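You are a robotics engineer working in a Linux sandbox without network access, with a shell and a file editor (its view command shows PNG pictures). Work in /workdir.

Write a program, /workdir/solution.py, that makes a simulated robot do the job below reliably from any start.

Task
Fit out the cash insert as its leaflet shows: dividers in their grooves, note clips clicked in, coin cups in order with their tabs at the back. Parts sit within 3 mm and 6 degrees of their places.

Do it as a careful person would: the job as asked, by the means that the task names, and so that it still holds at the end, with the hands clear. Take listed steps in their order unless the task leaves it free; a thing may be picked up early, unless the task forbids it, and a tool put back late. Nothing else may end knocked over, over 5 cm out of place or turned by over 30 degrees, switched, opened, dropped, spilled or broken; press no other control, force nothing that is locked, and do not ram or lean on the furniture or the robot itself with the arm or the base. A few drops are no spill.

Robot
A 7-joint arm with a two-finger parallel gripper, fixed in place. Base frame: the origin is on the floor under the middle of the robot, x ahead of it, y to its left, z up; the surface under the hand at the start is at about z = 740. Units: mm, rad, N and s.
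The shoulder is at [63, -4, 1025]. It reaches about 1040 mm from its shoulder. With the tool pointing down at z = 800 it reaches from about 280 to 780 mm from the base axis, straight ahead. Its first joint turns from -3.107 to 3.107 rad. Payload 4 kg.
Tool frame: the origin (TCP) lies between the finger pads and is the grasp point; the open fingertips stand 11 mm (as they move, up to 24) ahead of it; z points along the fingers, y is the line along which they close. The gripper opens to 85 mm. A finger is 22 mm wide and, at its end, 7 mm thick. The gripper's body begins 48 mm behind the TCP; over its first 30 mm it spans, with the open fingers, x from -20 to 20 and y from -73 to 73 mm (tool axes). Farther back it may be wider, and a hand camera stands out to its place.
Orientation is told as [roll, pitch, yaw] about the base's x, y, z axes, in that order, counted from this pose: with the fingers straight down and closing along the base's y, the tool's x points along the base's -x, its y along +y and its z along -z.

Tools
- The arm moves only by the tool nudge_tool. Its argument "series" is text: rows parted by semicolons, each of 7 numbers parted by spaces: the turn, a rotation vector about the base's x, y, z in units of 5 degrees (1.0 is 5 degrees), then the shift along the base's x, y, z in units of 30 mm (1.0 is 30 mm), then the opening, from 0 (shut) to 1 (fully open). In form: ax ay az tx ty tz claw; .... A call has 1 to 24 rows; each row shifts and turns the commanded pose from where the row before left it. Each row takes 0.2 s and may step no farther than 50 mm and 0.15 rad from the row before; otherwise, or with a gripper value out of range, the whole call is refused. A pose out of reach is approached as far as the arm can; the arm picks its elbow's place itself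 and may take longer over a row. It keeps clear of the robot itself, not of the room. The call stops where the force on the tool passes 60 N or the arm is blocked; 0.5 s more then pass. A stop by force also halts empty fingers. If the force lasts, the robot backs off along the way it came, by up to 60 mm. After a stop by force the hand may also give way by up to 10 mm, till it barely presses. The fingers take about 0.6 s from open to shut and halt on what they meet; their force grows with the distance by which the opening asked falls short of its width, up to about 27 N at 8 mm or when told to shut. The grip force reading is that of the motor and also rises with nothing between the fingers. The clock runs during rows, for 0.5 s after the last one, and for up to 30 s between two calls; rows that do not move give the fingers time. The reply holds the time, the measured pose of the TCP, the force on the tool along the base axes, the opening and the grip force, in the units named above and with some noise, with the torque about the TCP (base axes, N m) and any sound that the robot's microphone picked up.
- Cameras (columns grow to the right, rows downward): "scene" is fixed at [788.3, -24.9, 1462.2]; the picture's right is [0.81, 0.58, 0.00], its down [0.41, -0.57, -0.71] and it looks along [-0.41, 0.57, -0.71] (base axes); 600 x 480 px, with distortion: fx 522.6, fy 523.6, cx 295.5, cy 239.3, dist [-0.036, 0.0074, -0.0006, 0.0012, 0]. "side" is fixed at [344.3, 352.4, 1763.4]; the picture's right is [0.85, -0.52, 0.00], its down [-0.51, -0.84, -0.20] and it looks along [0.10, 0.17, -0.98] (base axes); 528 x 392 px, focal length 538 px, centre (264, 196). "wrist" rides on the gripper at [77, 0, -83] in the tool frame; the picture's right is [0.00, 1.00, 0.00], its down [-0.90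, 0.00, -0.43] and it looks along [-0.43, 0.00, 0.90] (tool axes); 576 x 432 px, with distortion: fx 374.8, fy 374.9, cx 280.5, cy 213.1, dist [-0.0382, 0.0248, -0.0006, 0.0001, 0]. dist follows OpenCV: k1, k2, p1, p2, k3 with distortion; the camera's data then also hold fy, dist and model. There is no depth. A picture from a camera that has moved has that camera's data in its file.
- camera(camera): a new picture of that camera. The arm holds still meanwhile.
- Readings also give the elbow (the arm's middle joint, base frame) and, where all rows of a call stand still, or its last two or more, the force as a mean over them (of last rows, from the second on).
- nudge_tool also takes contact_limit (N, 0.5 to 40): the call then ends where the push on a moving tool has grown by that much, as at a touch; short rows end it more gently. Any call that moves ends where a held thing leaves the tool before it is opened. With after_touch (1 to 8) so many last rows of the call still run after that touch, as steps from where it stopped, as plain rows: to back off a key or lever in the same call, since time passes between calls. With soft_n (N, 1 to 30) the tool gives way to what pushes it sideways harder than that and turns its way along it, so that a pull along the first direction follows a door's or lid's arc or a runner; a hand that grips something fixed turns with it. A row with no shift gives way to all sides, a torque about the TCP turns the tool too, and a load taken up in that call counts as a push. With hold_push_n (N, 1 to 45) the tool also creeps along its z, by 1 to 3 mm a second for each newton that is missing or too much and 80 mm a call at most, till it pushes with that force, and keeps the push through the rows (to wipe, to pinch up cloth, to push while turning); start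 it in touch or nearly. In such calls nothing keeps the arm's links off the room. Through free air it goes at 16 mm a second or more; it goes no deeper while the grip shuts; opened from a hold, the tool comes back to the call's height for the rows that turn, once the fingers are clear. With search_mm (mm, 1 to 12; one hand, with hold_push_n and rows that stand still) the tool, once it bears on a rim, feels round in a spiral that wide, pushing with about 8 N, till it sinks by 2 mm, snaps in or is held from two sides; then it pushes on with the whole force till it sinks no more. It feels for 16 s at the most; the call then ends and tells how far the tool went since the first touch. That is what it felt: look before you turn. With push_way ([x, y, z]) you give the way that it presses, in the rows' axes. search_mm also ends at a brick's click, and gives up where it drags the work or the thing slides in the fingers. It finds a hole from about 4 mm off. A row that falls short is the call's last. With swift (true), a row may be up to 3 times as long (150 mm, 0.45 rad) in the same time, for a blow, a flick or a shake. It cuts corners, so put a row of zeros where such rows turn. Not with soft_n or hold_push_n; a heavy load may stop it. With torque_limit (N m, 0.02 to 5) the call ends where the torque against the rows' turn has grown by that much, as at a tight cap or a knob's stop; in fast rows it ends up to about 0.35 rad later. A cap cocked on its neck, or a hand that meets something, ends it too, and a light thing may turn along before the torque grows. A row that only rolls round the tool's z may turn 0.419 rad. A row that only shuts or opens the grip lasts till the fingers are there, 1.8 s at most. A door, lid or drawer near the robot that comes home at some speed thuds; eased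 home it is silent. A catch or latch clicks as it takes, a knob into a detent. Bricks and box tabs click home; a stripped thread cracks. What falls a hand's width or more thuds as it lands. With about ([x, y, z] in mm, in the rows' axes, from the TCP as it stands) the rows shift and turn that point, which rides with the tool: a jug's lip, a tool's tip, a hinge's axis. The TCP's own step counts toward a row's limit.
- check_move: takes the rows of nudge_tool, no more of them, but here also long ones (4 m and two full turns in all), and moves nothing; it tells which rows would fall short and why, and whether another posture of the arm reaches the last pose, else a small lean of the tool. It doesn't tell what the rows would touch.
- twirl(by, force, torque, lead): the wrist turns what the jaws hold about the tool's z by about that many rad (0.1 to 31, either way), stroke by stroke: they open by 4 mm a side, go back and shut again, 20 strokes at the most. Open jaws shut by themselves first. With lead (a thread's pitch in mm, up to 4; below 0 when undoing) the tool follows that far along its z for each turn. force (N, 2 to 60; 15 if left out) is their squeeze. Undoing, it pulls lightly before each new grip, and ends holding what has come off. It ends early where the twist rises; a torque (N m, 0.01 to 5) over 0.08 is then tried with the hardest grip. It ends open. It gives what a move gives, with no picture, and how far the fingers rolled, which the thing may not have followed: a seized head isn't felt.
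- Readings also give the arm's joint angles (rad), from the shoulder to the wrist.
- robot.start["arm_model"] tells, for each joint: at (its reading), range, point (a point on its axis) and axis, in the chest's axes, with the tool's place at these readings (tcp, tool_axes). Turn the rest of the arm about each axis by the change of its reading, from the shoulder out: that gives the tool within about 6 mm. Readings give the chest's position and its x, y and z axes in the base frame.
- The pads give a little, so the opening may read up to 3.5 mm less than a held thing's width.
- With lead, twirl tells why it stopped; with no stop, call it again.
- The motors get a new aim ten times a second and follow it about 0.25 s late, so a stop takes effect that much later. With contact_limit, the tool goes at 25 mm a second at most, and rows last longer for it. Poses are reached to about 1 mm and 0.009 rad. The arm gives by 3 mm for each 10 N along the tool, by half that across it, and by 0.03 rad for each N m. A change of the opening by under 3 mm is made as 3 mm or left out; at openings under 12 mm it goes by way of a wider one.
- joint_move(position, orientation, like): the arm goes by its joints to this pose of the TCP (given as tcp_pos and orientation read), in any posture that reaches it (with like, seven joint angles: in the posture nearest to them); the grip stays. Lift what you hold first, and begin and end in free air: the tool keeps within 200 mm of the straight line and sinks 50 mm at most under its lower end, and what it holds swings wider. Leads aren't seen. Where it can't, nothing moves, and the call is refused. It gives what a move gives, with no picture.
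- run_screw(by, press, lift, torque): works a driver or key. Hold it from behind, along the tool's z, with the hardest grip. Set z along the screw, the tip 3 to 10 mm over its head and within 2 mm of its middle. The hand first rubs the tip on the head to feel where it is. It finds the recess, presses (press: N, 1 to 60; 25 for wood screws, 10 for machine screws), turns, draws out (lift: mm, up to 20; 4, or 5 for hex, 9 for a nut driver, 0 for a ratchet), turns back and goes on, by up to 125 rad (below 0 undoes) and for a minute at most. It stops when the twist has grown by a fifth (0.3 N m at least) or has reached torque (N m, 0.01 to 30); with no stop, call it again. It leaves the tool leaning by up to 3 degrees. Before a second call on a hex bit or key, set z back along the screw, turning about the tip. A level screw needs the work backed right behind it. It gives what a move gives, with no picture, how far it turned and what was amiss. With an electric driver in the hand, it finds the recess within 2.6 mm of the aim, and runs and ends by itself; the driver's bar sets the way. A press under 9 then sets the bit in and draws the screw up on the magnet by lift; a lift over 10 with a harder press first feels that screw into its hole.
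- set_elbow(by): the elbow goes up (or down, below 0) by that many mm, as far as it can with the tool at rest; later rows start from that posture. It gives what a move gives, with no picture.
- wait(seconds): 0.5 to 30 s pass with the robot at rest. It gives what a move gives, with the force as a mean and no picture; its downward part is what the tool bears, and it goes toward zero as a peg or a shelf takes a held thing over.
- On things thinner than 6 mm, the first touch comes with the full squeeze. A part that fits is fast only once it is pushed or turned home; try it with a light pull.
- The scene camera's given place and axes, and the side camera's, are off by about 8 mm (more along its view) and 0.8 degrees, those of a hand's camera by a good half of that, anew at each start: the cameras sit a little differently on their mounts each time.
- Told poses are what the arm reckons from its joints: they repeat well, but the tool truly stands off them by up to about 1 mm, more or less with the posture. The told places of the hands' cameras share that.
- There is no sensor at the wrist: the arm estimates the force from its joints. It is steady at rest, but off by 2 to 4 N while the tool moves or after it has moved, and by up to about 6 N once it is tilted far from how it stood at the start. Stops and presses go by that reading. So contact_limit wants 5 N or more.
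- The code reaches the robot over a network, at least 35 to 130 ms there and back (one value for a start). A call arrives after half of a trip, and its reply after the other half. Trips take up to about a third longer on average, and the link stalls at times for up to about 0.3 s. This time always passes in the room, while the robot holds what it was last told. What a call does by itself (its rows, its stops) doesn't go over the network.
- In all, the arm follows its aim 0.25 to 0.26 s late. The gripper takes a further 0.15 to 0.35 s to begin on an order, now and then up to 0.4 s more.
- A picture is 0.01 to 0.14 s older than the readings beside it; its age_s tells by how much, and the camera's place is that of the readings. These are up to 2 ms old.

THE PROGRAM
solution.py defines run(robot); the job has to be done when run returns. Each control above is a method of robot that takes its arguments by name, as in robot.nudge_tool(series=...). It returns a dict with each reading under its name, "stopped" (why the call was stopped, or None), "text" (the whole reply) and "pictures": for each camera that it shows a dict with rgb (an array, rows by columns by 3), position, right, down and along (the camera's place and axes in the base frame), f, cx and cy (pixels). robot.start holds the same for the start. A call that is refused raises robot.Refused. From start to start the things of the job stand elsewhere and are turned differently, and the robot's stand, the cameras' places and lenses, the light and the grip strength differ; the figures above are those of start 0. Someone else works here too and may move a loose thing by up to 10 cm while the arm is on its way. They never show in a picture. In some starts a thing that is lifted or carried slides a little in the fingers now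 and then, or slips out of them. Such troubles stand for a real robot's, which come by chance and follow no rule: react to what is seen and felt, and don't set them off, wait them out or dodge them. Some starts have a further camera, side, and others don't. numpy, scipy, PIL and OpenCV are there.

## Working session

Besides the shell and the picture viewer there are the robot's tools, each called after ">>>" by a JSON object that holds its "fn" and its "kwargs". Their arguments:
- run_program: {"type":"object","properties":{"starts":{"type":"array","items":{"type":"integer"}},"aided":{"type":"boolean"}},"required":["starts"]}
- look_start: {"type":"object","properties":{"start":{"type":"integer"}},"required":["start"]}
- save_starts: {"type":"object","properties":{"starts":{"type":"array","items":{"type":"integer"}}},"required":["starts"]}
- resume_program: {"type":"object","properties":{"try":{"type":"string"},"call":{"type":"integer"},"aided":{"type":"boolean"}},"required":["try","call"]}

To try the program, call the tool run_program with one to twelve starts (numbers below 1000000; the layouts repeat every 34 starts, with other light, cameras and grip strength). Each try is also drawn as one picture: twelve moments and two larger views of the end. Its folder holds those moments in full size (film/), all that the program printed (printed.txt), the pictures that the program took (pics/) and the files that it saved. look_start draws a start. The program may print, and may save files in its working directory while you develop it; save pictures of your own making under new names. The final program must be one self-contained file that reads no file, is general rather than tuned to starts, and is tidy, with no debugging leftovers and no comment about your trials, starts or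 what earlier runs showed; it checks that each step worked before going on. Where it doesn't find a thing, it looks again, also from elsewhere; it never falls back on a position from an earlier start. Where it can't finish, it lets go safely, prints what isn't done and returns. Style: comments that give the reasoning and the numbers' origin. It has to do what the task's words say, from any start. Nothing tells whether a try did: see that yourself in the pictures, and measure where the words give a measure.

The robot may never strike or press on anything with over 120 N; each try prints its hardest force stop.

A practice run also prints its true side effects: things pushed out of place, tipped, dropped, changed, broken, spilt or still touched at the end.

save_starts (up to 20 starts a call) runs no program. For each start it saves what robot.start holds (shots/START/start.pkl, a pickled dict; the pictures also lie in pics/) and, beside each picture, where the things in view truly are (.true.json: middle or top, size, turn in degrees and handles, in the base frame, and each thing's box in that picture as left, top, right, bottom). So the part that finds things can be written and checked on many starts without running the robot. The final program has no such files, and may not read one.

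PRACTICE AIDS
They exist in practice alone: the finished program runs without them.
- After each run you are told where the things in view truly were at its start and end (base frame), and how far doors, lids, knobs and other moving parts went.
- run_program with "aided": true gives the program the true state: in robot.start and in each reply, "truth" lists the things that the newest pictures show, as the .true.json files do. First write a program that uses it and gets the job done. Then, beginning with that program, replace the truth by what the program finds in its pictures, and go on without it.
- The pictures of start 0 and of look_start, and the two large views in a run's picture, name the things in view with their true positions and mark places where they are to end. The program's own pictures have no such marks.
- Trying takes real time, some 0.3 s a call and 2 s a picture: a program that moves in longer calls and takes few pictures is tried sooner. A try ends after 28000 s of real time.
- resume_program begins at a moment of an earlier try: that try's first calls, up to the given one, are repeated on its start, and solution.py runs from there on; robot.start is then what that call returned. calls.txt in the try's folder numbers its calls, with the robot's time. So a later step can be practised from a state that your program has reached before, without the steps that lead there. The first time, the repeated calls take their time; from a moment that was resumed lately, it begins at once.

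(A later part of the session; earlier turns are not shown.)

```bash
cd /workdir; cat runs/008_start0/printed.txt | cut -c1-260
```

```text
  go cal t 4.0 [ 390.23  503.89 1087.17] err [-0.63  0.91  0.43] F [0.3, -0.9, 2.8] [0.05, 0.21, 0.02] w 85.3 0.1 j [ 1.15  0.39  0.24  1.33 -0.12  0.99  0.09]  
  go cal t 6.8 [388.84 557.85 957.15] err [-0.14  0.35 -0.25] F [0.1, 0.5, 0.2] [-0.04, 0.05, 0.01] w 85.3 0.0 j [ 0.96  0.88 -0.08  0.79 -0.04  1.44  1.18]  
  go cal t 11.4 [440.26 524.15 957.15] err [0.94 0.15 0.25] F [-1.1, 1.2, -0.6] [-0.09, -0.02, 0.09] w 85.3 0.0 j [ 1.15  0.9   0.48  0.79 -0.29  1.47 -1.03]  
calib [ 3.81  0.78 -1.45] [-0.17 -0.15 -0.27] [np.float64(0.9855072463768116), np.float64(0.9412381951731374), np.float64(0.9211663066954644)] [ 0.08  0.    0.2  -0.05 -0.02 -0.14 -0.02  0.01 -0.06]
insert [408.26 530.61 740.07] [ -0.    -0.   -46.44]
===== divider [594.   435.   744.07] [  0.   0. -40.]
tilt 0.2
  go to part t 15.8 [592.98 433.79 897.34] err [ 1.32 -0.79 -0.24] F [0.4, -0.7, 0.8] [0.14, 0.14, 0.0] w 60.1 0.1 j [ 0.74  0.89  0.19  0.98 -0.21  1.1   0.32]  
  far [594.32 433.98 744.06] [  0.    -0.25 -40.23] (np.float64(1.0), 144)
  go pre t 17.3 [593.15 432.89 832.33] err [1.05 0.51 0.17] F [1.2, -0.8, 1.0] [0.15, 0.15, 0.04] w 26.0 0.1 j [ 0.75  0.95  0.2   1.06 -0.25  0.95  0.35]  
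  near [594.48 433.95 744.04] [  0.    -0.04 -40.18] (np.float64(0.9652777777777778), 144) [ 0.14  0.09 -0.02]
  go down t 19.9 [593.44 432.77 787.32] err [ 1.06 -0.37 -0.42] F [0.7, -1.2, 1.3] [0.25, 0.27, 0.1] w 26.0 0.1 j [ 0.74  1.01  0.18  1.09 -0.25  0.87  0.36]  
  go grip t 21.3 [593.44 432.77 787.32] err [ 0.76  0.03 -0.02] F [0.5, -1.1, 1.2] [0.27, 0.27, 0.08] w 2.8 21.9 j [ 0.74  1.01  0.18  1.09 -0.25  0.86  0.36]  {'mean force': [0.48, -1.16, 1.23]}
  grasped (np.float64(1.0), 47) [ 0.01  0.45 -0.2 ] [0.01 0.23 0.01]
  go lift t 22.6 [593.59 432.77 807.31] err [ 0.61 -0.07  0.89] F [-1.1, -0.9, -0.8] [0.36, -0.03, -0.14] w 2.8 22.0 j [ 0.74  0.98  0.18  1.08 -0.24  0.9   0.35]  
  go lift t 23.8 [593.71 432.76 862.49] err [ 0.39 -0.26  0.31] F [-0.8, -0.8, 0.0] [0.18, -0.12, -0.09] w 2.8 22.0 j [ 0.74  0.92  0.19  1.03 -0.23  1.02  0.33]  
  lifted (np.float64(0.425531914893617), 47) [-0.73  0.56 -0.01] [ 0.02 -0.12 -0.05]
  go carry t 26.2 [384.94 600.2  831.45] err [-2.94 -1.2   2.85] F [-6.9, -7.6, 7.6] [0.1, -0.16, -0.2] w 3.2 22.2 j [ 1.24  0.95  0.3   1.08 -0.21  0.96 -0.22]  
  hover (np.float64(0.5), 44) [0.18 0.31 0.04] [-0.01 -0.01  0.08]
  insert (np.float64(0.9181494661921709), 281) [ 0.2   0.13 -0.39] [-0.01 -0.01 -0.04]
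  go align t 27.7 [384.87 600.27 828.04] err [-3.57 -1.47  3.96] F [-7.3, -8.2, 8.9] [0.01, -0.14, -0.16] w 3.2 22.0 j [ 1.24  0.95  0.3   1.08 -0.21  0.95 -0.22]  
  go insert t 29.2 [384.87 600.27 787.04] err [-4.77 -2.77 36.36] F [-0.8, -0.5, 1.3] [-0.01, -0.06, -0.05] w 2.8 22.0 j [ 1.24  0.96  0.3   1.09 -0.21  0.94 -0.22] stopped in row 4: the force on the tool changed by as much as was asked; the commanded pose now
  depth 34.35966454899699
  go grip t 30.7 [384.87 600.27 823.4 ] err [-4.67 -2.27 -0.9 ] F [-0.9, 0.0, -0.2] [0.1, -0.12, 0.0] w 16.0 0.1 j [ 1.24  0.96  0.29  1.09 -0.21  0.94 -0.22]  {'mean force': [-1.01, -0.25, 0.1]}
  go  t 31.7 [380.2 598.  852.5] err [0. 0. 1.] F [-0.4, 1.0, 0.1] [-0.08, -0.08, 0.01] w 16.0 0.1 j [ 1.24  0.93  0.3   1.06 -0.2   1.   -0.23]  
  go  t 33.5 [380.2 598.  922.7] err [ 0.1 -0.5  0.7] F [-0.4, 0.6, -0.6] [0.03, -0.05, -0.02] w 60.3 0.0 j [ 1.24  0.86  0.3   0.97 -0.18  1.16 -0.24]  
  insert after (np.float64(0.9665144596651446), 657) [-0.63  0.58  0.13] [-0.02  0.03 -0.06]
  part after (np.float64(0.7709923664122137), 131) [-0.46 -0.18  0.33] [ 0.01 -0.99  0.39]
===== divider [630.   404.   744.07] [  0.   0. -40.]
tilt 0.2
  go to part t 36.6 [628.98 402.79 897.34] err [ 0.82 -0.19 -0.14] F [-0.2, -0.1, 0.0] [0.19, 0.07, -0.01] w 60.3 0.0 j [ 0.66  0.92  0.19  0.92 -0.24  1.13  0.39]  
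  far [631.3  402.65 744.05] [  0.     0.12 -40.24] (np.float64(1.0), 144)
  go pre t 38.0 [630.35 401.38 832.33] err [-0.25 -0.08  0.17] F [-0.4, -1.4, 1.0] [0.14, -0.09, -0.07] w 26.5 0.1 j [ 0.66  0.98  0.17  1.   -0.24  0.99  0.41]  
  near [631.18 402.73 744.03] [  0.     0.01 -40.25] (np.float64(0.9444444444444444), 144) [-0.14 -0.02 -0.03]
  go down t 40.7 [630.17 401.51 787.3 ] err [ 0.63 -0.31  0.1 ] F [-0.6, 0.1, 1.0] [0.01, -0.07, 0.01] w 26.5 0.0 j [ 0.65  1.03  0.16  1.03 -0.25  0.9   0.42]  
  go grip t 41.9 [630.17 401.51 787.3 ] err [ 0.63 -0.31  0.3 ] F [-0.5, 0.2, 1.1] [0.01, -0.06, 0.01] w 2.8 21.4 j [ 0.65  1.03  0.16  1.04 -0.25  0.9   0.42]  {'mean force': [-0.61, 0.14, 1.08]}
  grasped (np.float64(1.0), 49) [-0.03  0.28 -0.04] [-0.01  0.1   0.04]
  go lift t 43.1 [630.29 401.45 807.36] err [ 0.21 -0.25  0.04] F [-1.3, 0.4, -1.0] [0.1, -0.21, 0.03] w 2.8 22.0 j [ 0.67  1.01  0.19  1.03 -0.27  0.94  0.43]  
  go lift t 44.4 [630.33 401.4  862.37] err [-0.23  0.1  -0.27] F [-0.9, -0.7, 1.9] [0.07, 0.01, 0.02] w 2.8 22.4 j [ 0.67  0.95  0.19  0.97 -0.25  1.05  0.41]  
  lifted (np.float64(0.6122448979591837), 49) [0.23 0.26 0.23] [-0.01 -0.07  0.05]
  go carry t 46.8 [430.38 551.55 831.54] err [ 0.22 -0.05  0.56] F [-0.2, 0.3, 0.6] [-0.06, 0.06, -0.05] w 2.8 22.1 j [ 1.14  0.9   0.29  1.19 -0.24  0.88 -0.08]  
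  hover (np.float64(0.8958333333333334), 48) [-0.63  0.2   0.02] [ 0.03 -0.   -0.19]
  insert (np.float64(0.8987854251012146), 247) [ 0.28 -0.19 -0.15] [-0.02 -0.   -0.03]
  go align t 48.1 [430.76 551.78 828.53] err [-0.26 -0.48 -0.13] F [-0.7, -0.1, 0.6] [-0.05, 0.04, 0.03] w 2.8 22.4 j [ 1.14  0.91  0.29  1.2  -0.24  0.87 -0.08]  
  go insert t 51.0 [430.76 551.78 787.53] err [0.34 0.12 1.97] F [1.0, 0.3, 5.2] [-0.05, 0.17, 0.08] w 2.8 21.8 j [ 1.13  0.96  0.27  1.22 -0.25  0.79 -0.07]  
  depth -0.03008562185368646
  go grip t 52.4 [430.76 551.78 787.53] err [-0.26 -0.08 -0.03] F [1.1, -0.2, 3.0] [-0.01, 0.2, 0.05] w 16.0 0.0 j [ 1.13  0.96  0.27  1.22 -0.25  0.79 -0.07]  {'mean force': [0.9, -0.07, 3.84]}
  go  t 53.4 [430.7  551.77 817.52] err [ 0.6  -0.57  0.48] F [0.3, 2.1, 0.7] [-0.21, 0.17, 0.06] w 16.0 0.0 j [ 1.13  0.92  0.28  1.2  -0.24  0.85 -0.08]  
  go  t 55.2 [430.82 551.65 887.62] err [-0.22  0.05  0.68] F [-0.5, -0.8, 0.7] [0.14, -0.09, 0.03] w 60.3 0.0 j [ 1.13  0.84  0.29  1.13 -0.21  1.   -0.1 ]  
  insert after (np.float64(0.8372943327239488), 547) [ 0.1  -0.23  0.3 ] [ 0.02 -0.01  0.03]
  part after (np.float64(0.8837209302325582), 129) [0.54 0.65 0.24] [ 0.16 -0.6  -0.03]
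===== divider [667.   373.   744.07] [  0.   0. -40.]
tilt 0.2
  go to part t 58.2 [665.98 371.79 897.34] err [ 0.42 -0.29  0.76] F [0.3, -0.9, 0.1] [0.08, 0.04, 0.01] w 60.3 0.1 j [ 0.58  0.96  0.19  0.81 -0.25  1.19  0.46]  
  far [667.68 371.63 744.05] [ -0.     0.3  -40.26] (np.float64(1.0), 144)
  go pre t 59.6 [666.83 370.28 832.33] err [0.17 0.12 0.77] F [1.2, 0.8, 1.3] [-0.05, 0.25, 0.04] w 26.5 0.0 j [ 0.58  1.02  0.17  0.92 -0.26  1.04  0.47]  
  near [667.62 371.77 744.05] [ -0.     0.34 -40.24] (np.float64(0.7777777777777778), 144) [-0.14  0.06 -0.  ]
  go down t 62.2 [666.79 370.39 787.33] err [-0.09 -1.09 -0.33] F [0.7, 0.7, 1.7] [-0.16, 0.24, 0.14] w 26.5 0.0 j [ 0.58  1.07  0.18  0.96 -0.29  0.95  0.5 ]  
  go grip t 63.6 [666.79 370.39 787.33] err [ 0.01 -0.99  0.07] F [0.8, 0.9, 2.1] [-0.17, 0.26, 0.14] w 2.8 21.9 j [ 0.58  1.07  0.18  0.96 -0.29  0.95  0.51]  {'mean force': [0.82, 0.84, 2.01]}
  grasped (np.float64(0.96), 50) [-0.09  0.2   0.21] [-0.01 -0.05  0.22]
  go lift t 64.8 [666.79 370.19 807.34] err [ 0.11 -0.49  0.76] F [-0.5, -1.0, -0.4] [0.11, -0.05, 0.0] w 2.8 22.3 j [ 0.58  1.04  0.18  0.94 -0.29  0.99  0.5 ]  
  go lift t 66.1 [666.82 370.09 862.49] err [ 0.38 -0.09  0.01] F [0.5, 0.7, 1.3] [-0.09, 0.16, -0.07] w 2.8 22.0 j [ 0.58  0.99  0.19  0.88 -0.27  1.1   0.47]  
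  lifted (np.float64(0.52), 50) [0.05 0.31 0.17] [ 0.01 -0.07  0.03]
  go carry t 68.5 [475.47 502.28 831.45] err [-0.27 -0.18 -0.45] F [1.0, 0.5, 0.9] [0.0, 0.23, 0.01] w 2.8 21.9 j [ 1.03  0.87  0.28  1.26 -0.26  0.83  0.04]  
  hover (np.float64(0.96), 50) [-0.33  0.42  0.1 ] [ 0.   -0.02  0.08]
  insert (np.float64(0.907563025210084), 238) [ 0.06 -0.06 -0.15] [-0.02  0.    0.01]
  go align t 69.9 [475.41 502.73 828.45] err [ 0.49 -0.33 -0.55] F [0.3, -0.3, 0.8] [0.05, 0.08, 0.13] w 2.8 21.9 j [ 1.03  0.88  0.27  1.26 -0.26  0.83  0.04]  
  go insert t 72.7 [475.41 502.73 787.45] err [0.59 0.37 1.85] F [0.7, -0.1, 3.8] [-0.03, 0.11, 0.01] w 2.8 22.0 j [ 1.02  0.93  0.26  1.28 -0.27  0.75  0.05]  
  depth -0.14787445782076247
  go grip t 74.1 [475.41 502.73 787.45] err [ 0.29 -0.13  0.25] F [-0.1, -0.3, 1.0] [0.1, 0.01, 0.06] w 16.0 0.1 j [ 1.02  0.93  0.26  1.29 -0.27  0.75  0.05]  {'mean force': [0.39, -0.01, 2.41]}
  go  t 75.2 [475.47 502.7  817.5 ] err [ 0.33 -0.1   0.2 ] F [-0.6, -0.1, -2.2] [0.12, -0.1, -0.02] w 16.0 0.1 j [ 1.02  0.89  0.26  1.27 -0.26  0.81  0.04]  
  go  t 76.9 [475.53 502.68 887.54] err [ 0.37  0.02 -0.04] F [-0.2, 0.2, 0.1] [0.04, -0.03, -0.01] w 60.1 0.0 j [ 1.03  0.81  0.28  1.19 -0.22  0.96  0.01]  
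  insert after (np.float64(0.9530026109660574), 383) [-0.01 -0.    0.1 ] [ 0.02 -0.   -0.03]
  part after (np.float64(0.9538461538461539), 130) [-0.28  0.5  -0.24] [-0.1  -0.29 -0.09]
===== clip [513.5  358.81 778.37] [  2.86   0.   -40.  ]
tilt 0.3
  go to part t 79.4 [509.36 353.88 915.28] err [-0.76 -0.38  0.22] F [0.2, -0.3, 1.3] [0.15, 0.09, -0.01] w 60.1 0.1 j [ 0.72  0.53  0.15  1.67 -0.29  0.63  0.48]  
  far [514.62 358.07 778.33] [  3.56   0.03 -40.23] (np.float64(0.9130434782608695), 69)
  go pre t 80.8 [510.26 352.89 850.16] err [-0.76  0.01 -0.46] F [0.6, 0.2, 1.6] [-0.09, 0.16, 0.08] w 32.8 0.1 j [ 0.67  0.62  0.08  1.75 -0.34  0.43  0.54]  
  near [514.81 358.02 778.33] [  3.47   0.05 -40.29] (np.float64(0.8115942028985508), 69) [0.18 0.08 0.  ]
  go down t 83.4 [510.48 352.87 805.17] err [-0.28 -0.07  0.13] F [-0.2, 0.2, 1.3] [0.11, 0.13, 0.14] w 32.8 0.1 j [ 0.63  0.71  0.03  1.78 -0.36  0.32  0.58]  
  go grip t 84.7 [510.48 352.87 805.17] err [ 0.02 -0.37 -0.27] F [0.2, -0.6, 0.4] [0.11, 0.09, 0.08] w 23.9 27.0 j [ 0.63  0.71  0.03  1.78 -0.36  0.32  0.58]  {'mean force': [0.01, -0.14, 0.87]}
  grasped (np.float64(0.6511627906976745), 43) [0.41 0.   0.5 ] [ 0.   -0.66 -0.02]
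  go lift t 85.9 [510.48 352.8  825.12] err [0.02 0.6  0.18] F [0.9, 0.2, -0.2] [0.11, 0.25, 0.07] w 23.9 26.9 j [ 0.64  0.67  0.05  1.77 -0.35  0.37  0.56]  
  go lift t 87.1 [510.49 352.92 880.16] err [0.41 0.08 0.64] F [0.5, 0.9, 0.5] [0.02, 0.2, -0.05] w 23.9 26.8 j [ 0.7   0.58  0.13  1.72 -0.34  0.52  0.53]  
  lifted (np.float64(0.5348837209302325), 43) [0.49 0.   0.68] [-0.   -1.96  0.01]
  go carry t 90.1 [417.75 676.74 827.31] err [-0.15  0.56  0.49] F [0.4, -0.8, 2.4] [0.01, 0.19, 0.04] w 23.9 26.7 j [ 1.26  1.09  0.37  0.84 -0.27  0.93 -0.25]  
  hover (np.float64(0.7674418604651163), 43) [-0.12 -0.   -0.09] [ 0.   -0.04 -0.  ]
  insert (np.float64(0.7951219512195122), 205) [0.35 0.33 0.03] [0.03 0.   0.15]
  go align t 91.4 [417.94 676.8  824.35] err [-0.04  0.3  -0.25] F [1.6, -0.7, 3.0] [0.02, 0.37, 0.03] w 23.9 26.6 j [ 1.26  1.1   0.37  0.84 -0.27  0.92 -0.25]  
  go insert t 93.2 [417.94 676.8  805.35] err [0.06 0.1  1.45] F [0.7, 1.0, 2.4] [-0.09, 0.21, 0.03] w 23.9 26.7 j [ 1.26  1.11  0.36  0.85 -0.27  0.89 -0.25]  {'heard': 'snap'}
  depth -0.5643036621402189
  go push t 94.6 [417.94 676.8  803.35] err [0.26 0.2  3.45] F [0.1, 0.1, 5.9] [-0.13, 0.21, 0.03] w 23.9 27.0 j [ 1.25  1.12  0.36  0.84 -0.27  0.9  -0.25]  {'mean force': [0.27, 0.08, 5.93]}
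  depth -0.5759749724911671
  go push t 95.9 [417.94 676.8  801.35] err [0.16 0.2  5.45] F [-0.4, -1.1, 8.1] [-0.15, 0.2, 0.01] w 23.9 27.6 j [ 1.26  1.12  0.36  0.85 -0.27  0.9  -0.25]  {'mean force': [-0.42, -1.19, 8.19]}
  depth -0.564639118343166
  go push t 97.1 [417.94 676.8  799.35] err [0.16 0.2  7.35] F [-1.0, -2.4, 10.5] [-0.18, 0.19, 0.01] w 23.9 26.6 j [ 1.26  1.12  0.37  0.85 -0.27  0.9  -0.25]  {'mean force': [-1.01, -2.32, 10.35]}
  depth -0.6587622583242592
  go push t 98.4 [417.94 676.8  797.35] err [0.16 0.2  9.35] F [-1.7, -3.6, 12.6] [-0.2, 0.18, -0.01] w 23.9 26.5 j [ 1.26  1.12  0.37  0.85 -0.27  0.89 -0.25]  {'mean force': [-1.64, -3.46, 12.58]}
  depth -0.6587622583242592
  go push t 99.6 [417.94 676.8  795.35] err [ 0.16  0.2  11.35] F [-2.2, -4.5, 14.7] [-0.26, 0.21, 0.01] w 23.9 26.8 j [ 1.26  1.12  0.37  0.85 -0.27  0.89 -0.25]  {'mean force': [-2.24, -4.59, 14.77]}
  depth -0.6469263923776225
  go push t 100.9 [417.94 676.8  793.35] err [ 0.16  0.2  13.35] F [-2.7, -5.6, 17.2] [-0.29, 0.22, 0.01] w 23.9 26.8 j [ 1.26  1.12  0.37  0.85 -0.27  0.89 -0.25]  {'mean force': [-2.82, -5.71, 17.04]}
  depth -0.6469263923776225
  go relax t 101.9 [417.94 676.8  807.35] err [ 0.16  0.2  -0.65] F [0.9, 1.7, 0.5] [0.0, 0.05, 0.0] w 23.9 26.4 j [ 1.26  1.11  0.36  0.85 -0.26  0.89 -0.25]  
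  go grip t 103.3 [417.97 676.84 807.22] err [-0.27  0.06  0.68] F [-0.4, -0.2, 0.1] [0.13, 0.01, -0.02] w 32.8 0.0 j [ 1.26  1.11  0.36  0.85 -0.26  0.89 -0.25]  {'mean force': [0.06, 0.25, 0.12]}
  go  t 104.3 [417.91 676.85 837.36] err [-0.21 -0.15  0.14] F [0.4, -0.6, -0.4] [0.06, 0.1, 0.02] w 32.8 0.1 j [ 1.26  1.08  0.37  0.82 -0.25  0.95 -0.26]  
  go  t 105.6 [417.87 676.82 907.39] err [-0.17 -0.12  1.11] F [-0.8, -0.4, 1.2] [0.14, 0.03, -0.03] w 60.1 0.1 j [ 1.26  1.02  0.41  0.73 -0.27  1.11 -0.25]  
  insert after (np.float64(0.8031496062992126), 381) [-0.52  0.08 -0.02] [ 0.02  0.   -0.15]
  part after (np.float64(0.782608695652174), 69) [ 0.13 -0.17  0.13] [0.46 0.13 0.17]
===== clip [543.5  332.81 778.37] [  2.86   0.   -40.  ]
tilt 0.2
  go to part t 108.7 [540.41 329.14 915.16] err [-0.41  0.26 -0.46] F [0.2, -0.5, -0.4] [0.1, 0.12, 0.08] w 60.1 0.1 j [ 0.69  0.6   0.22  1.51 -0.29  0.83  0.53]  
  far [545.32 331.13 778.34] [  3.15  -0.06 -38.51] (np.float64(1.0), 69)
  go pre t 110.1 [542.23 327.29 850.12] err [-0.03 -0.29 -0.82] F [-0.2, 0.0, 2.3] [-0.01, 0.11, 0.11] w 32.8 0.1 j [ 0.67  0.69  0.2   1.58 -0.35  0.67  0.62]  
  near [545.63 331.11 778.32] [  2.92  -0.04 -38.48] (np.float64(0.9583333333333334), 72) [ 0.26  0.18 -0.04]
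  go down t 112.9 [542.62 327.34 805.11] err [0.48 0.26 9.49] F [0.2, 0.9, 2.8] [-0.04, 0.1, -0.01] w 32.8 0.5 j [ 0.65  0.74  0.16  1.62 -0.37  0.57  0.64] stopped in row 5: the force on the tool changed by as much as was asked; the commanded pose now lies on
  go grip t 114.3 [542.54 327.32 814.59] err [0.76 0.18 0.11] F [1.0, 1.0, 3.4] [0.02, 0.07, -0.01] w 23.9 26.8 j [ 0.65  0.74  0.17  1.61 -0.37  0.58  0.64]  {'mean force': [0.45, 0.79, 2.82]}
  grasped (np.float64(0.5510204081632653), 49) [ 0.67 -0.   -0.37] [-0.    0.01 -0.  ]
  go lift t 115.5 [542.69 327.36 834.62] err [-0.09 -0.06 -0.72] F [-0.5, -1.1, -0.5] [0.3, -0.02, 0.01] w 23.9 26.4 j [ 0.66  0.71  0.18  1.59 -0.35  0.63  0.62]  
  go lift t 116.8 [542.67 327.34 889.47] err [ 0.23  0.16 -0.17] F [-0.5, 0.6, 0.1] [0.03, 0.05, -0.03] w 23.9 26.5 j [ 0.68  0.63  0.21  1.54 -0.31  0.77  0.57]  
  lifted (np.float64(0.5769230769230769), 52) [-0.07  0.26  0.43] [-0.02 -0.99  0.04]
< truncated lines 123-214 >
....33, 1.44, 3.45]}
  go  t 192.5 [556.31 533.79 837.43] err [ 0.19 -0.39  0.77] F [-1.2, 0.7, 0.8] [0.05, -0.12, -0.03] w 32.8 0.1 j [ 0.93  1.05  0.31  0.85 -0.3   1.07  0.07]  
  go  t 193.7 [556.35 533.72 907.58] err [-0.75 -0.32 -0.38] F [-0.7, 0.2, 1.0] [0.06, -0.06, 0.05] w 60.1 0.1 j [ 0.93  0.99  0.31  0.74 -0.27  1.23  0.04]  
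  insert after (np.float64(0.8121827411167513), 394) [ 0.28  0.2  -0.  ] [ 0.01  0.   -0.  ]
  part after (np.float64(0.5797101449275363), 69) [-0.3   0.57  1.05] [ 0.35 -0.08 -0.36]
===== cup [149.   680.   744.07] [  0.   0. -45.]
tilt 0.2
  go to part t 197.2 [169.3  700.3  912.77] err [-0.2   0.3  -0.87] F [-0.7, 0.3, 0.2] [0.08, -0.02, -0.01] w 60.1 0.1 j [ 1.59  0.98  0.37  0.76 -0.2   1.26 -0.57]  
  far [149.07 679.97 743.88] [  0.01  -0.   -44.58] (np.float64(0.9568965517241379), 232)
  go pre t 198.7 [169.22 700.41 847.59] err [ 0.08  0.49 -0.09] F [0.9, -0.3, 0.0] [0.23, 0.21, -0.02] w 44.0 0.0 j [ 1.61  1.03  0.39  0.86 -0.24  1.12 -0.55]  
  near [149.35 679.8  743.79] [  0.01   0.   -44.52] (np.float64(0.9296875), 256) [ 0.32  0.08 -0.09]
  go down t 201.3 [169.47 700.26 802.5 ] err [-0.47  0.34  0.2 ] F [-0.1, -0.5, 2.4] [0.08, 0.0, 0.04] w 44.0 0.0 j [ 1.61  1.08  0.37  0.91 -0.24  1.02 -0.55]  
  go grip t 203.1 [169.47 700.26 802.5 ] err [-0.47  0.14 -0.1 ] F [-0.1, -0.7, 2.3] [0.1, 0.02, 0.04] w 34.0 26.4 j [ 1.61  1.08  0.37  0.91 -0.24  1.02 -0.55]  {'mean force': [-0.1, -0.66, 2.35]}
  grasped (np.float64(0.711340206185567), 97) [ 0.17 -0.03  0.19] [ 0.   -0.3   0.06]
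  go lift t 204.3 [169.38 700.29 822.48] err [-0.78  0.51  0.22] F [0.9, -0.1, -0.3] [0.03, 0.19, 0.07] w 34.0 26.9 j [ 1.61  1.06  0.37  0.89 -0.23  1.06 -0.55]  
  go lift t 205.5 [169.22 700.39 877.53] err [-0.32  0.61 -0.43] F [0.8, -0.7, 0.5] [0.19, 0.11, 0.02] w 34.0 26.2 j [ 1.6   1.    0.38  0.82 -0.21  1.18 -0.56]  
  lifted (np.float64(0.5663716814159292), 113) [-0.31 -0.31  0.22] [ 0.04 -0.06  0.01]
  go carry t 207.7 [296.96 571.44 842.59] err [-0.06 -0.74  0.01] F [0.8, 1.0, 1.0] [-0.07, 0.28, -0.02] w 34.0 26.5 j [ 1.41  0.8   0.35  1.39 -0.24  0.8  -0.27]  
  hover (np.float64(0.7155963302752294), 109) [0.16 0.03 0.03] [-0.01 -0.04  0.03]
  insert (np.float64(0.9876543209876543), 162) [-0.48  0.68  0.53] [-0.02 -0.01  0.01]
  go align t 209.1 [296.99 572.17 840.12] err [0.31 0.43 0.08] F [0.9, 1.5, 1.4] [-0.07, 0.3, 0.0] w 34.0 26.9 j [ 1.41  0.81  0.35  1.38 -0.24  0.79 -0.27]  
  go insert t 211.7 [296.99 572.17 803.12] err [0.01 0.63 1.28] F [0.0, -0.3, 4.3] [-0.04, 0.13, 0.12] w 34.0 26.6 j [ 1.4   0.86  0.33  1.41 -0.25  0.72 -0.27]  
  depth -0.8200863389324695
  go grip t 213.1 [296.99 572.17 803.12] err [ 0.61  0.23 -0.42] F [0.9, -0.9, 0.3] [-0.04, -0.05, 0.03] w 43.5 0.0 j [ 1.4   0.86  0.33  1.41 -0.25  0.72 -0.27]  {'mean force': [0.58, -0.77, 2.03]}
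  go  t 214.2 [297.11 572.22 833.04] err [-0.41  0.38 -0.24] F [0.1, -0.7, -1.1] [0.21, 0.03, 0.03] w 44.0 0.0 j [ 1.41  0.82  0.34  1.39 -0.23  0.78 -0.28]  
  go  t 215.4 [297.03 572.29 902.99] err [0.17 0.51 0.21] F [1.6, -1.2, 0.9] [0.18, 0.2, 0.14] w 60.1 0.0 j [ 1.43  0.73  0.39  1.31 -0.22  0.94 -0.28]  
  insert after (np.float64(0.978891820580475), 379) [-0.37  0.33 -0.12] [ 0.01  0.02 -0.02]
  part after (np.float64(0.9655172413793104), 232) [-0.15 -0.15 -1.75] [-0.31 -0.2   0.37]
===== cup [292.   825.   744.07] [  0.   0. -45.]
tilt 0.7499999999999998
  go to part t 218.2 [307.64 840.64 911.51] err [ 0.06  0.26 -0.01] F [2.3, -1.1, 2.7] [0.0, 0.51, 0.24] w 60.1 0.1 j [ 1.57  1.19  0.58  0.58 -0.1   0.81 -0.67]  
  far [292.72 824.59 744.14] [ -0.     0.   -44.59] (np.float64(0.9033816425120773), 207)
  go pre t 219.7 [308.26 840.35 846.58] err [0.34 0.15 0.32] F [-1.4, -0.9, 3.6] [-0.01, 0.12, 0.1] w 44.0 0.1 j [ 1.58  1.26  0.59  0.66 -0.09  0.68 -0.71]  
  near [293.01 824.99 744.09] [ -0.    -0.   -44.55] (np.float64(0.8846153846153846), 156) [-0.08  0.49 -0.05]
  go down t 222.3 [308.53 840.76 801.54] err [-0.53  0.54 -0.34] F [0.6, 0.1, 3.6] [-0.14, 0.3, 0.01] w 44.0 0.0 j [ 1.58  1.32  0.59  0.67 -0.09  0.61 -0.74]  
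  go grip t 224.1 [308.53 840.76 801.54] err [-0.53  0.44 -0.04] F [0.4, 0.2, 3.9] [-0.14, 0.28, 0.01] w 34.0 26.6 j [ 1.58  1.32  0.59  0.67 -0.09  0.61 -0.74]  {'mean force': [0.42, 0.2, 3.65]}
  grasped (np.float64(0.9310344827586207), 29) [-0.16 -0.    0.13] [ 0.04 -0.07 -0.19]
  go lift t 225.3 [308.42 840.85 821.53] err [ 0.18 -0.35 -0.43] F [-0.6, -0.5, 1.3] [0.05, 0.1, -0.08] w 34.0 26.3 j [ 1.58  1.29  0.58  0.67 -0.09  0.64 -0.72]  
  go lift t 226.5 [308.46 840.78 876.44] err [-0.06  0.12 -0.34] F [1.2, 0.6, 1.7] [-0.13, 0.31, -0.01] w 34.0 27.0 j [ 1.58  1.23  0.6   0.64 -0.13  0.73 -0.67]  
  lifted (np.float64(0.896551724137931), 29) [-0.23 -0.    0.2 ] [ 0.02 -0.1  -0.11]
  go carry t 229.3 [328.5  529.99 841.8 ] err [ 0.5  -0.39 -0.4 ] F [0.6, -0.4, 2.7] [-0.09, 0.36, 0.18] w 34.0 27.1 j [ 1.68  0.74  0.58  2.04 -0.05 -0.22 -0.55]  
  hover (np.float64(1.0), 29) [ 0.13  0.   -0.04] [ 0.06  0.01 -0.31]
  insert (np.float64(0.8930817610062893), 318) [ 0.98 -0.18 -0.22] [-0.03 -0.03  0.03]
  go align t 230.7 [329.   529.13 838.46] err [ 0.3  -0.23 -0.16] F [0.7, 0.2, 2.3] [-0.09, 0.27, 0.14] w 34.0 26.8 j [ 1.67  0.75  0.58  2.04 -0.05 -0.23 -0.55]  
  go insert t 233.3 [329.   529.13 801.46] err [0.5  0.27 1.84] F [-0.6, -2.3, 6.2] [0.04, 0.26, 0.19] w 34.0 26.9 j [ 1.66  0.84  0.56  2.04 -0.08 -0.31 -0.57]  
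  depth -0.23763252029061732
  go grip t 234.8 [329.   529.13 801.46] err [ 0.5   0.17 -0.66] F [-0.3, -1.5, 2.0] [0.17, 0.2, 0.13] w 44.0 0.1 j [ 1.66  0.85  0.55  2.04 -0.08 -0.31 -0.57]  {'mean force': [-0.48, -1.92, 3.66]}
  go  t 235.9 [329.1  529.16 831.33] err [-0.1   0.14  0.07] F [-0.1, -0.3, 1.1] [0.11, 0.19, -0.06] w 44.0 0.1 j [ 1.68  0.77  0.58  2.04 -0.07 -0.24 -0.54]  
  go  t 237.2 [329.08 529.19 901.34] err [0.52 0.31 0.56] F [1.9, -0.6, 0.5] [0.18, 0.26, 0.16] w 60.1 0.0 j [ 1.73  0.61  0.65  2.   -0.05 -0.06 -0.49]  
  insert after (np.float64(0.8647959183673469), 392) [-0.18 -0.19  0.06] [-0.01 -0.   -0.03]
  part after (np.float64(0.949685534591195), 159) [-0.43  0.33 -0.12] [ 0.4  -0.29  0.11]
===== cup [279.   698.   744.07] [  0.   0. -45.]
tilt 0.25
  go to part t 240.2 [298.74 717.74 912.91] err [ 0.06 -0.44 -0.61] F [1.0, 0.0, 1.8] [0.15, 0.16, 0.02] w 60.1 0.0 j [ 1.37  1.09  0.33  0.51 -0.18  1.33 -0.44]  
  far [279.01 697.38 744.06] [  0.     0.   -44.57] (np.float64(0.708), 250)
  go pre t 241.8 [298.6  717.26 847.9 ] err [-0.8  -0.16  0.2 ] F [1.1, 0.4, 0.8] [0.1, 0.23, 0.01] w 44.0 0.1 j [ 1.39  1.12  0.31  0.66 -0.18  1.16 -0.43]  
  near [279.13 697.4  744.12] [  0.01   0.   -44.45] (np.float64(0.674074074074074), 270) [0.07 0.1  0.06]
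  go down t 244.5 [298.68 717.32 802.97] err [-0.28 -0.52 -0.47] F [0.4, 1.5, 1.2] [-0.25, 0.18, -0.02] w 44.0 0.0 j [ 1.39  1.16  0.3   0.71 -0.18  1.06 -0.43]  
  go grip t 246.2 [298.68 717.32 802.97] err [-0.38 -0.42 -0.17] F [0.4, 1.5, 1.2] [-0.25, 0.18, -0.02] w 34.0 26.7 j [ 1.39  1.16  0.3   0.71 -0.18  1.06 -0.43]  {'mean force': [0.37, 1.49, 1.21]}
  grasped (np.float64(0.5294117647058824), 85) [ 0.17 -0.17  0.16] [ 0.02 -0.56 -0.09]
  go lift t 247.4 [298.6  717.23 822.93] err [ 0.4  -0.03  0.57] F [0.2, 1.8, -1.9] [-0.17, 0.05, -0.01] w 34.0 26.8 j [ 1.38  1.14  0.3   0.69 -0.18  1.1  -0.43]  
  go lift t 248.7 [298.68 717.23 878.05] err [-0.18  0.37 -0.05] F [-1.8, 0.5, -0.8] [0.0, -0.24, -0.04] w 34.0 26.6 j [ 1.38  1.1   0.3   0.59 -0.17  1.23 -0.44]  
  lifted (np.float64(0.6428571428571429), 98) [ 0.03 -0.15 -0.5 ] [-0.02  0.75  0.09]
  go carry t 251.2 [369.84 493.63 842.09] err [ 0.16 -0.43  0.71] F [0.3, -0.3, 0.1] [0.1, 0.12, 0.13] w 34.0 27.0 j [ 1.2   0.7   0.25  1.58 -0.18  0.64 -0.13]  
  hover (np.float64(0.5208333333333334), 96) [ 0.15  0.27 -0.42] [-0.04  0.15  0.02]
  insert (np.float64(0.9016393442622951), 183) [-0.27 -0.13 -0.11] [ 0.01  0.01 -0.05]
  go align t 252.6 [369.3  493.92 838.53] err [-0.2   0.48 -0.23] F [0.9, -0.6, 0.8] [0.1, 0.22, 0.11] w 34.0 26.5 j [ 1.2   0.71  0.25  1.58 -0.18  0.64 -0.13]  
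  go insert t 255.2 [369.3  493.92 801.53] err [-0.1   0.78  3.27] F [0.3, -0.9, 6.4] [-0.04, 0.14, 0.04] w 34.0 26.3 j [ 1.19  0.77  0.24  1.61 -0.19  0.56 -0.13]  
  depth 1.157962196282142
  go grip t 257.0 [369.3  493.92 801.53] err [-0.1   0.78  3.37] F [1.0, 0.4, 1.6] [0.07, 0.16, 0.05] w 44.0 0.0 j [ 1.19  0.77  0.23  1.6  -0.19  0.56 -0.13]  {'mean force': [0.99, 0.33, 1.79]}
  go  t 258.1 [369.28 494.08 832.2 ] err [-0.48 -0.48 -0.9 ] F [0.9, 1.3, 1.2] [-0.03, 0.16, -0.09] w 44.0 0.1 j [ 1.19  0.72  0.24  1.59 -0.18  0.62 -0.14]  
  go  t 259.3 [369.18 493.98 902.02] err [ 0.62 -0.08 -0.22] F [-0.1, 0.4, -0.4] [0.09, 0.07, 0.0] w 60.1 0.1 j [ 1.2   0.62  0.27  1.51 -0.14  0.79 -0.16]  
  insert after (np.float64(0.8054968287526427), 473) [-0.02 -0.03 -0.05] [-0.02  0.01 -0.02]
  part after (np.float64(0.9261083743842364), 203) [-0.78  0.73  0.91] [0.33 0.08 0.07]
===== cup [205.   624.   744.07] [  0.   0. -45.]
tilt 0.2
  go to part t 261.9 [225.3  644.3  912.77] err [-0.3   0.1  -0.37] F [-0.4, -0.2, 0.8] [0.08, -0.03, 0.03] w 60.1 0.0 j [ 1.49  0.83  0.28  1.05 -0.11  1.1  -0.5 ]  
  far [206.   623.52 744.21] [  0.     0.   -44.73] (np.float64(0.8844621513944223), 251)
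  go pre t 263.3 [226.2  643.91 847.92] err [-0.3   0.39 -0.92] F [-0.7, 1.7, 0.8] [-0.14, 0.01, -0.07] w 44.0 0.0 j [ 1.5   0.91  0.28  1.13 -0.14  0.96 -0.47]  
  near [206.16 623.41 744.4 ] [ -0.     0.   -44.67] (np.float64(0.7922535211267606), 284) [0.19 0.03 0.19]
  go down t 265.9 [226.34 643.82 803.11] err [-0.14  0.58 -0.41] F [-0.2, 0.5, 0.9] [0.02, 0.1, 0.1] w 44.0 0.1 j [ 1.49  0.96  0.27  1.16 -0.15  0.87 -0.47]  
  go grip t 267.6 [226.34 643.82 803.11] err [ 0.06  0.58 -0.11] F [0.0, 0.4, 0.4] [0.01, 0.09, 0.07] w 34.0 26.8 j [ 1.49  0.96  0.27  1.16 -0.15  0.87 -0.47]  {'mean force': [-0.19, 0.47, 0.6]}
  grasped (np.float64(0.6347826086956522), 115) [-0.13 -0.35 -0.39] [ 0.07  0.57 -0.01]
  go lift t 268.9 [226.35 643.94 823.09] err [ 0.05 -0.14  0.31] F [-0.2, 0.2, -1.0] [0.08, -0.09, 0.06] w 34.0 26.7 j [ 1.5   0.93  0.28  1.15 -0.14  0.91 -0.48]  
  go lift t 270.1 [226.36 643.91 878.15] err [ 0.04  0.29 -0.25] F [-1.4, -0.5, 1.8] [0.12, -0.07, 0.04] w 34.0 27.7 j [ 1.49  0.87  0.28  1.09 -0.13  1.03 -0.48]  
  lifted (np.float64(0.7652173913043478), 115) [ 0.27 -0.2  -1.01] [ 0.09  0.79 -0.23]
  go carry t 272.7 [406.98 456.47 841.28] err [ 0.12 -0.77 -0.08] F [-1.4, 0.2, 1.3] [0.07, -0.18, -0.06] w 34.0 26.9 j [ 1.06  0.71  0.21  1.56 -0.17  0.7  -0.04]  
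  hover (np.float64(0.49122807017543857), 114) [ 0.11 -0.33  0.41] [ 0.07 -0.02  0.01]
  insert (np.float64(0.9178743961352657), 207) [-0.15 -0.07  0.02] [-0.01 -0.   -0.04]
  go align t 274.1 [406.87 456.18 838.69] err [-0.27  0.02 -0.19] F [-1.4, 0.0, 0.7] [0.2, -0.17, -0.04] w 34.0 26.8 j [ 1.07  0.71  0.21  1.57 -0.18  0.69 -0.04]  
  go insert t 275.8 [406.87 456.18 801.69] err [-0.07  0.52 28.71] F [0.4, -0.5, 0.8] [0.21, 0.11, 0.04] w 34.0 26.9 j [ 1.07  0.72  0.21  1.57 -0.17  0.67 -0.04] stopped in row 5: the force on the tool changed by as much as was asked; the commanded pose now l
  depth 26.562094913554915
  go grip t 277.1 [406.83 456.18 830.4 ] err [0.07 0.62 0.2 ] F [0.5, -0.5, 1.1] [0.19, 0.13, 0.04] w 44.0 0.0 j [ 1.07  0.72  0.21  1.57 -0.17  0.67 -0.04]  {'mean force': [0.44, -0.53, 0.91]}
  go  t 278.2 [406.84 456.3  860.44] err [-0.44 -0.1   0.46] F [-1.1, 0.2, -0.2] [0.09, -0.04, -0.04] w 44.0 0.1 j [ 1.07  0.68  0.22  1.55 -0.16  0.74 -0.05]  
  go  t 279.4 [406.75 456.28 930.53] err [ 0.05 -0.18  0.67] F [0.9, -1.6, 0.6] [0.35, 0.24, 0.07] w 60.1 0.0 j [ 1.08  0.59  0.23  1.45 -0.13  0.92 -0.08]  
  insert after (np.float64(0.9277389277389277), 429) [0.03 0.09 0.05] [-0.01  0.01  0.08]
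  part after (np.float64(0.9781659388646288), 229) [-0.4   0.07 -0.21] [ 0.21 -0.03 -0.42]
===== cup [222.   754.   744.07] [  0.   0. -45.]
tilt 0.39999999999999997
  go to part t 282.7 [240.17 772.17 913.01] err [-0.27  0.63 -0.31] F [-0.2, -0.8, 1.4] [0.19, 0.09, -0.02] w 60.1 0.0 j [ 1.5   1.12  0.33  0.5  -0.07  1.21 -0.61]  
  far [222.47 754.04 744.13] [  0.     0.   -44.69] (np.float64(0.9601769911504425), 226)
  go pre t 284.1 [240.55 772.31 848.07] err [-0.05 -0.01 -0.37] F [0.2, 0.8, 1.0] [-0.06, 0.17, 0.02] w 44.0 0.1 j [ 1.52  1.16  0.33  0.63 -0.07  1.04 -0.61]  
  near [222.28 753.85 744.23] [  0.     0.   -44.59] (np.float64(0.7916666666666666), 264) [-0.01 -0.27  0.1 ]
  go down t 286.7 [240.32 772.16 803.17] err [ 0.38 -0.16 -0.67] F [0.3, 0.1, 1.3] [0.11, 0.1, 0.1] w 44.0 0.2 j [ 1.52  1.2   0.32  0.68 -0.07  0.96 -0.63]  
  go grip t 288.5 [240.32 772.16 803.17] err [ 0.28 -0.46  0.23] F [0.6, 0.1, 0.9] [0.16, 0.17, 0.09] w 34.0 27.5 j [ 1.52  1.2   0.32  0.68 -0.07  0.95 -0.63]  {'mean force': [0.39, 0.19, 1.07]}
  grasped (np.float64(0.625), 72) [-0.13  0.17  0.31] [-0.04 -0.55  0.14]
  go lift t 289.7 [240.38 772.06 823.21] err [0.12 0.04 0.49] F [-0.8, 0.9, 0.0] [0.01, -0.03, -0.06] w 34.0 0.1 j [ 1.52  1.18  0.32  0.66 -0.07  0.99 -0.62]  
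  go lift t 290.4 [240.4  772.07 878.31] err [  0.3   -0.07 -47.41] F [0.3, 0.7, 0.5] [-0.05, 0.17, -0.04] w 0.0 21.7 j [ 1.52  1.17  0.32  0.65 -0.07  1.   -0.62] stopped in row 1: the held thing left the tool; the commanded pose is now the measured one {'sto
  lifted (np.float64(0.1), 30) [ 0.11 -0.13 -0.03] [ 0.02  0.06 -0.06]
  go carry t 293.6 [441.49 414.86 842.86] err [-0.39 -0.16 -0.36] F [0.5, -1.1, 0.4] [0.27, 0.2, 0.08] w 0.0 22.1 j [ 0.89  0.61  0.07  1.83 -0.05  0.3  -0.04]  
  hover (np.float64(0.10344827586206896), 29) [0.09 0.57 0.06] [-0.03  0.01 -0.02]
  insert (np.float64(0.9080459770114943), 174) [ 0.52 -0.16 -0.05] [ 0.  0. -0.]
  go align t 294.9 [441.26 414.71 839.83] err [ 0.34  0.19 -0.23] F [0.3, -1.4, 1.4] [0.27, 0.14, 0.1] w 0.0 22.1 j [ 0.89  0.62  0.07  1.83 -0.05  0.29 -0.04]  
  go insert t 297.6 [441.26 414.71 802.83] err [-0.16 -0.31 -0.63] F [-0.3, -0.1, 1.8] [0.06, 0.14, 0.05] w 0.0 21.5 j [ 0.88  0.69  0.06  1.86 -0.05  0.19 -0.04]  
  depth -2.581540537462729
  go grip t 299.4 [441.26 414.71 802.83] err [-0.36  0.59 -0.23] F [-1.3, 1.1, 0.1] [0.2, 0.14, 0.05] w 43.5 0.0 j [ 0.88  0.69  0.06  1.86 -0.05  0.19 -0.04]  {'mean force': [-0.63, 0.54, 1.18]}
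  go  t 300.5 [441.19 414.83 832.78] err [ 0.61 -0.23  0.32] F [-0.5, 0.7, 0.8] [0.0, 0.0, -0.02] w 43.5 0.0 j [ 0.89  0.63  0.07  1.84 -0.05  0.27 -0.04]  
  go  t 301.8 [441.31 414.78 902.85] err [-0.11  0.12  0.25] F [1.5, -0.2, 1.4] [0.12, 0.39, 0.07] w 60.8 0.0 j [ 0.9   0.51  0.08  1.77 -0.03  0.46 -0.05]  
  insert after (np.float64(0.8690807799442897), 359) [-0.08 -0.14  0.08] [-0.02 -0.01  0.03]
  part after (np.float64(0.34418604651162793), 215) [-0.77  0.52  3.54] [ 1.46 -0.1   0.16]
  go  t 303.6 [389.99 503.52 987.16] err [0.31 0.38 0.24] F [2.0, 0.0, 3.2] [-0.08, 0.33, 0.13] w 60.8 0.0 j [ 1.    0.46  0.03  1.55 -0.03  0.69  0.03]  
```

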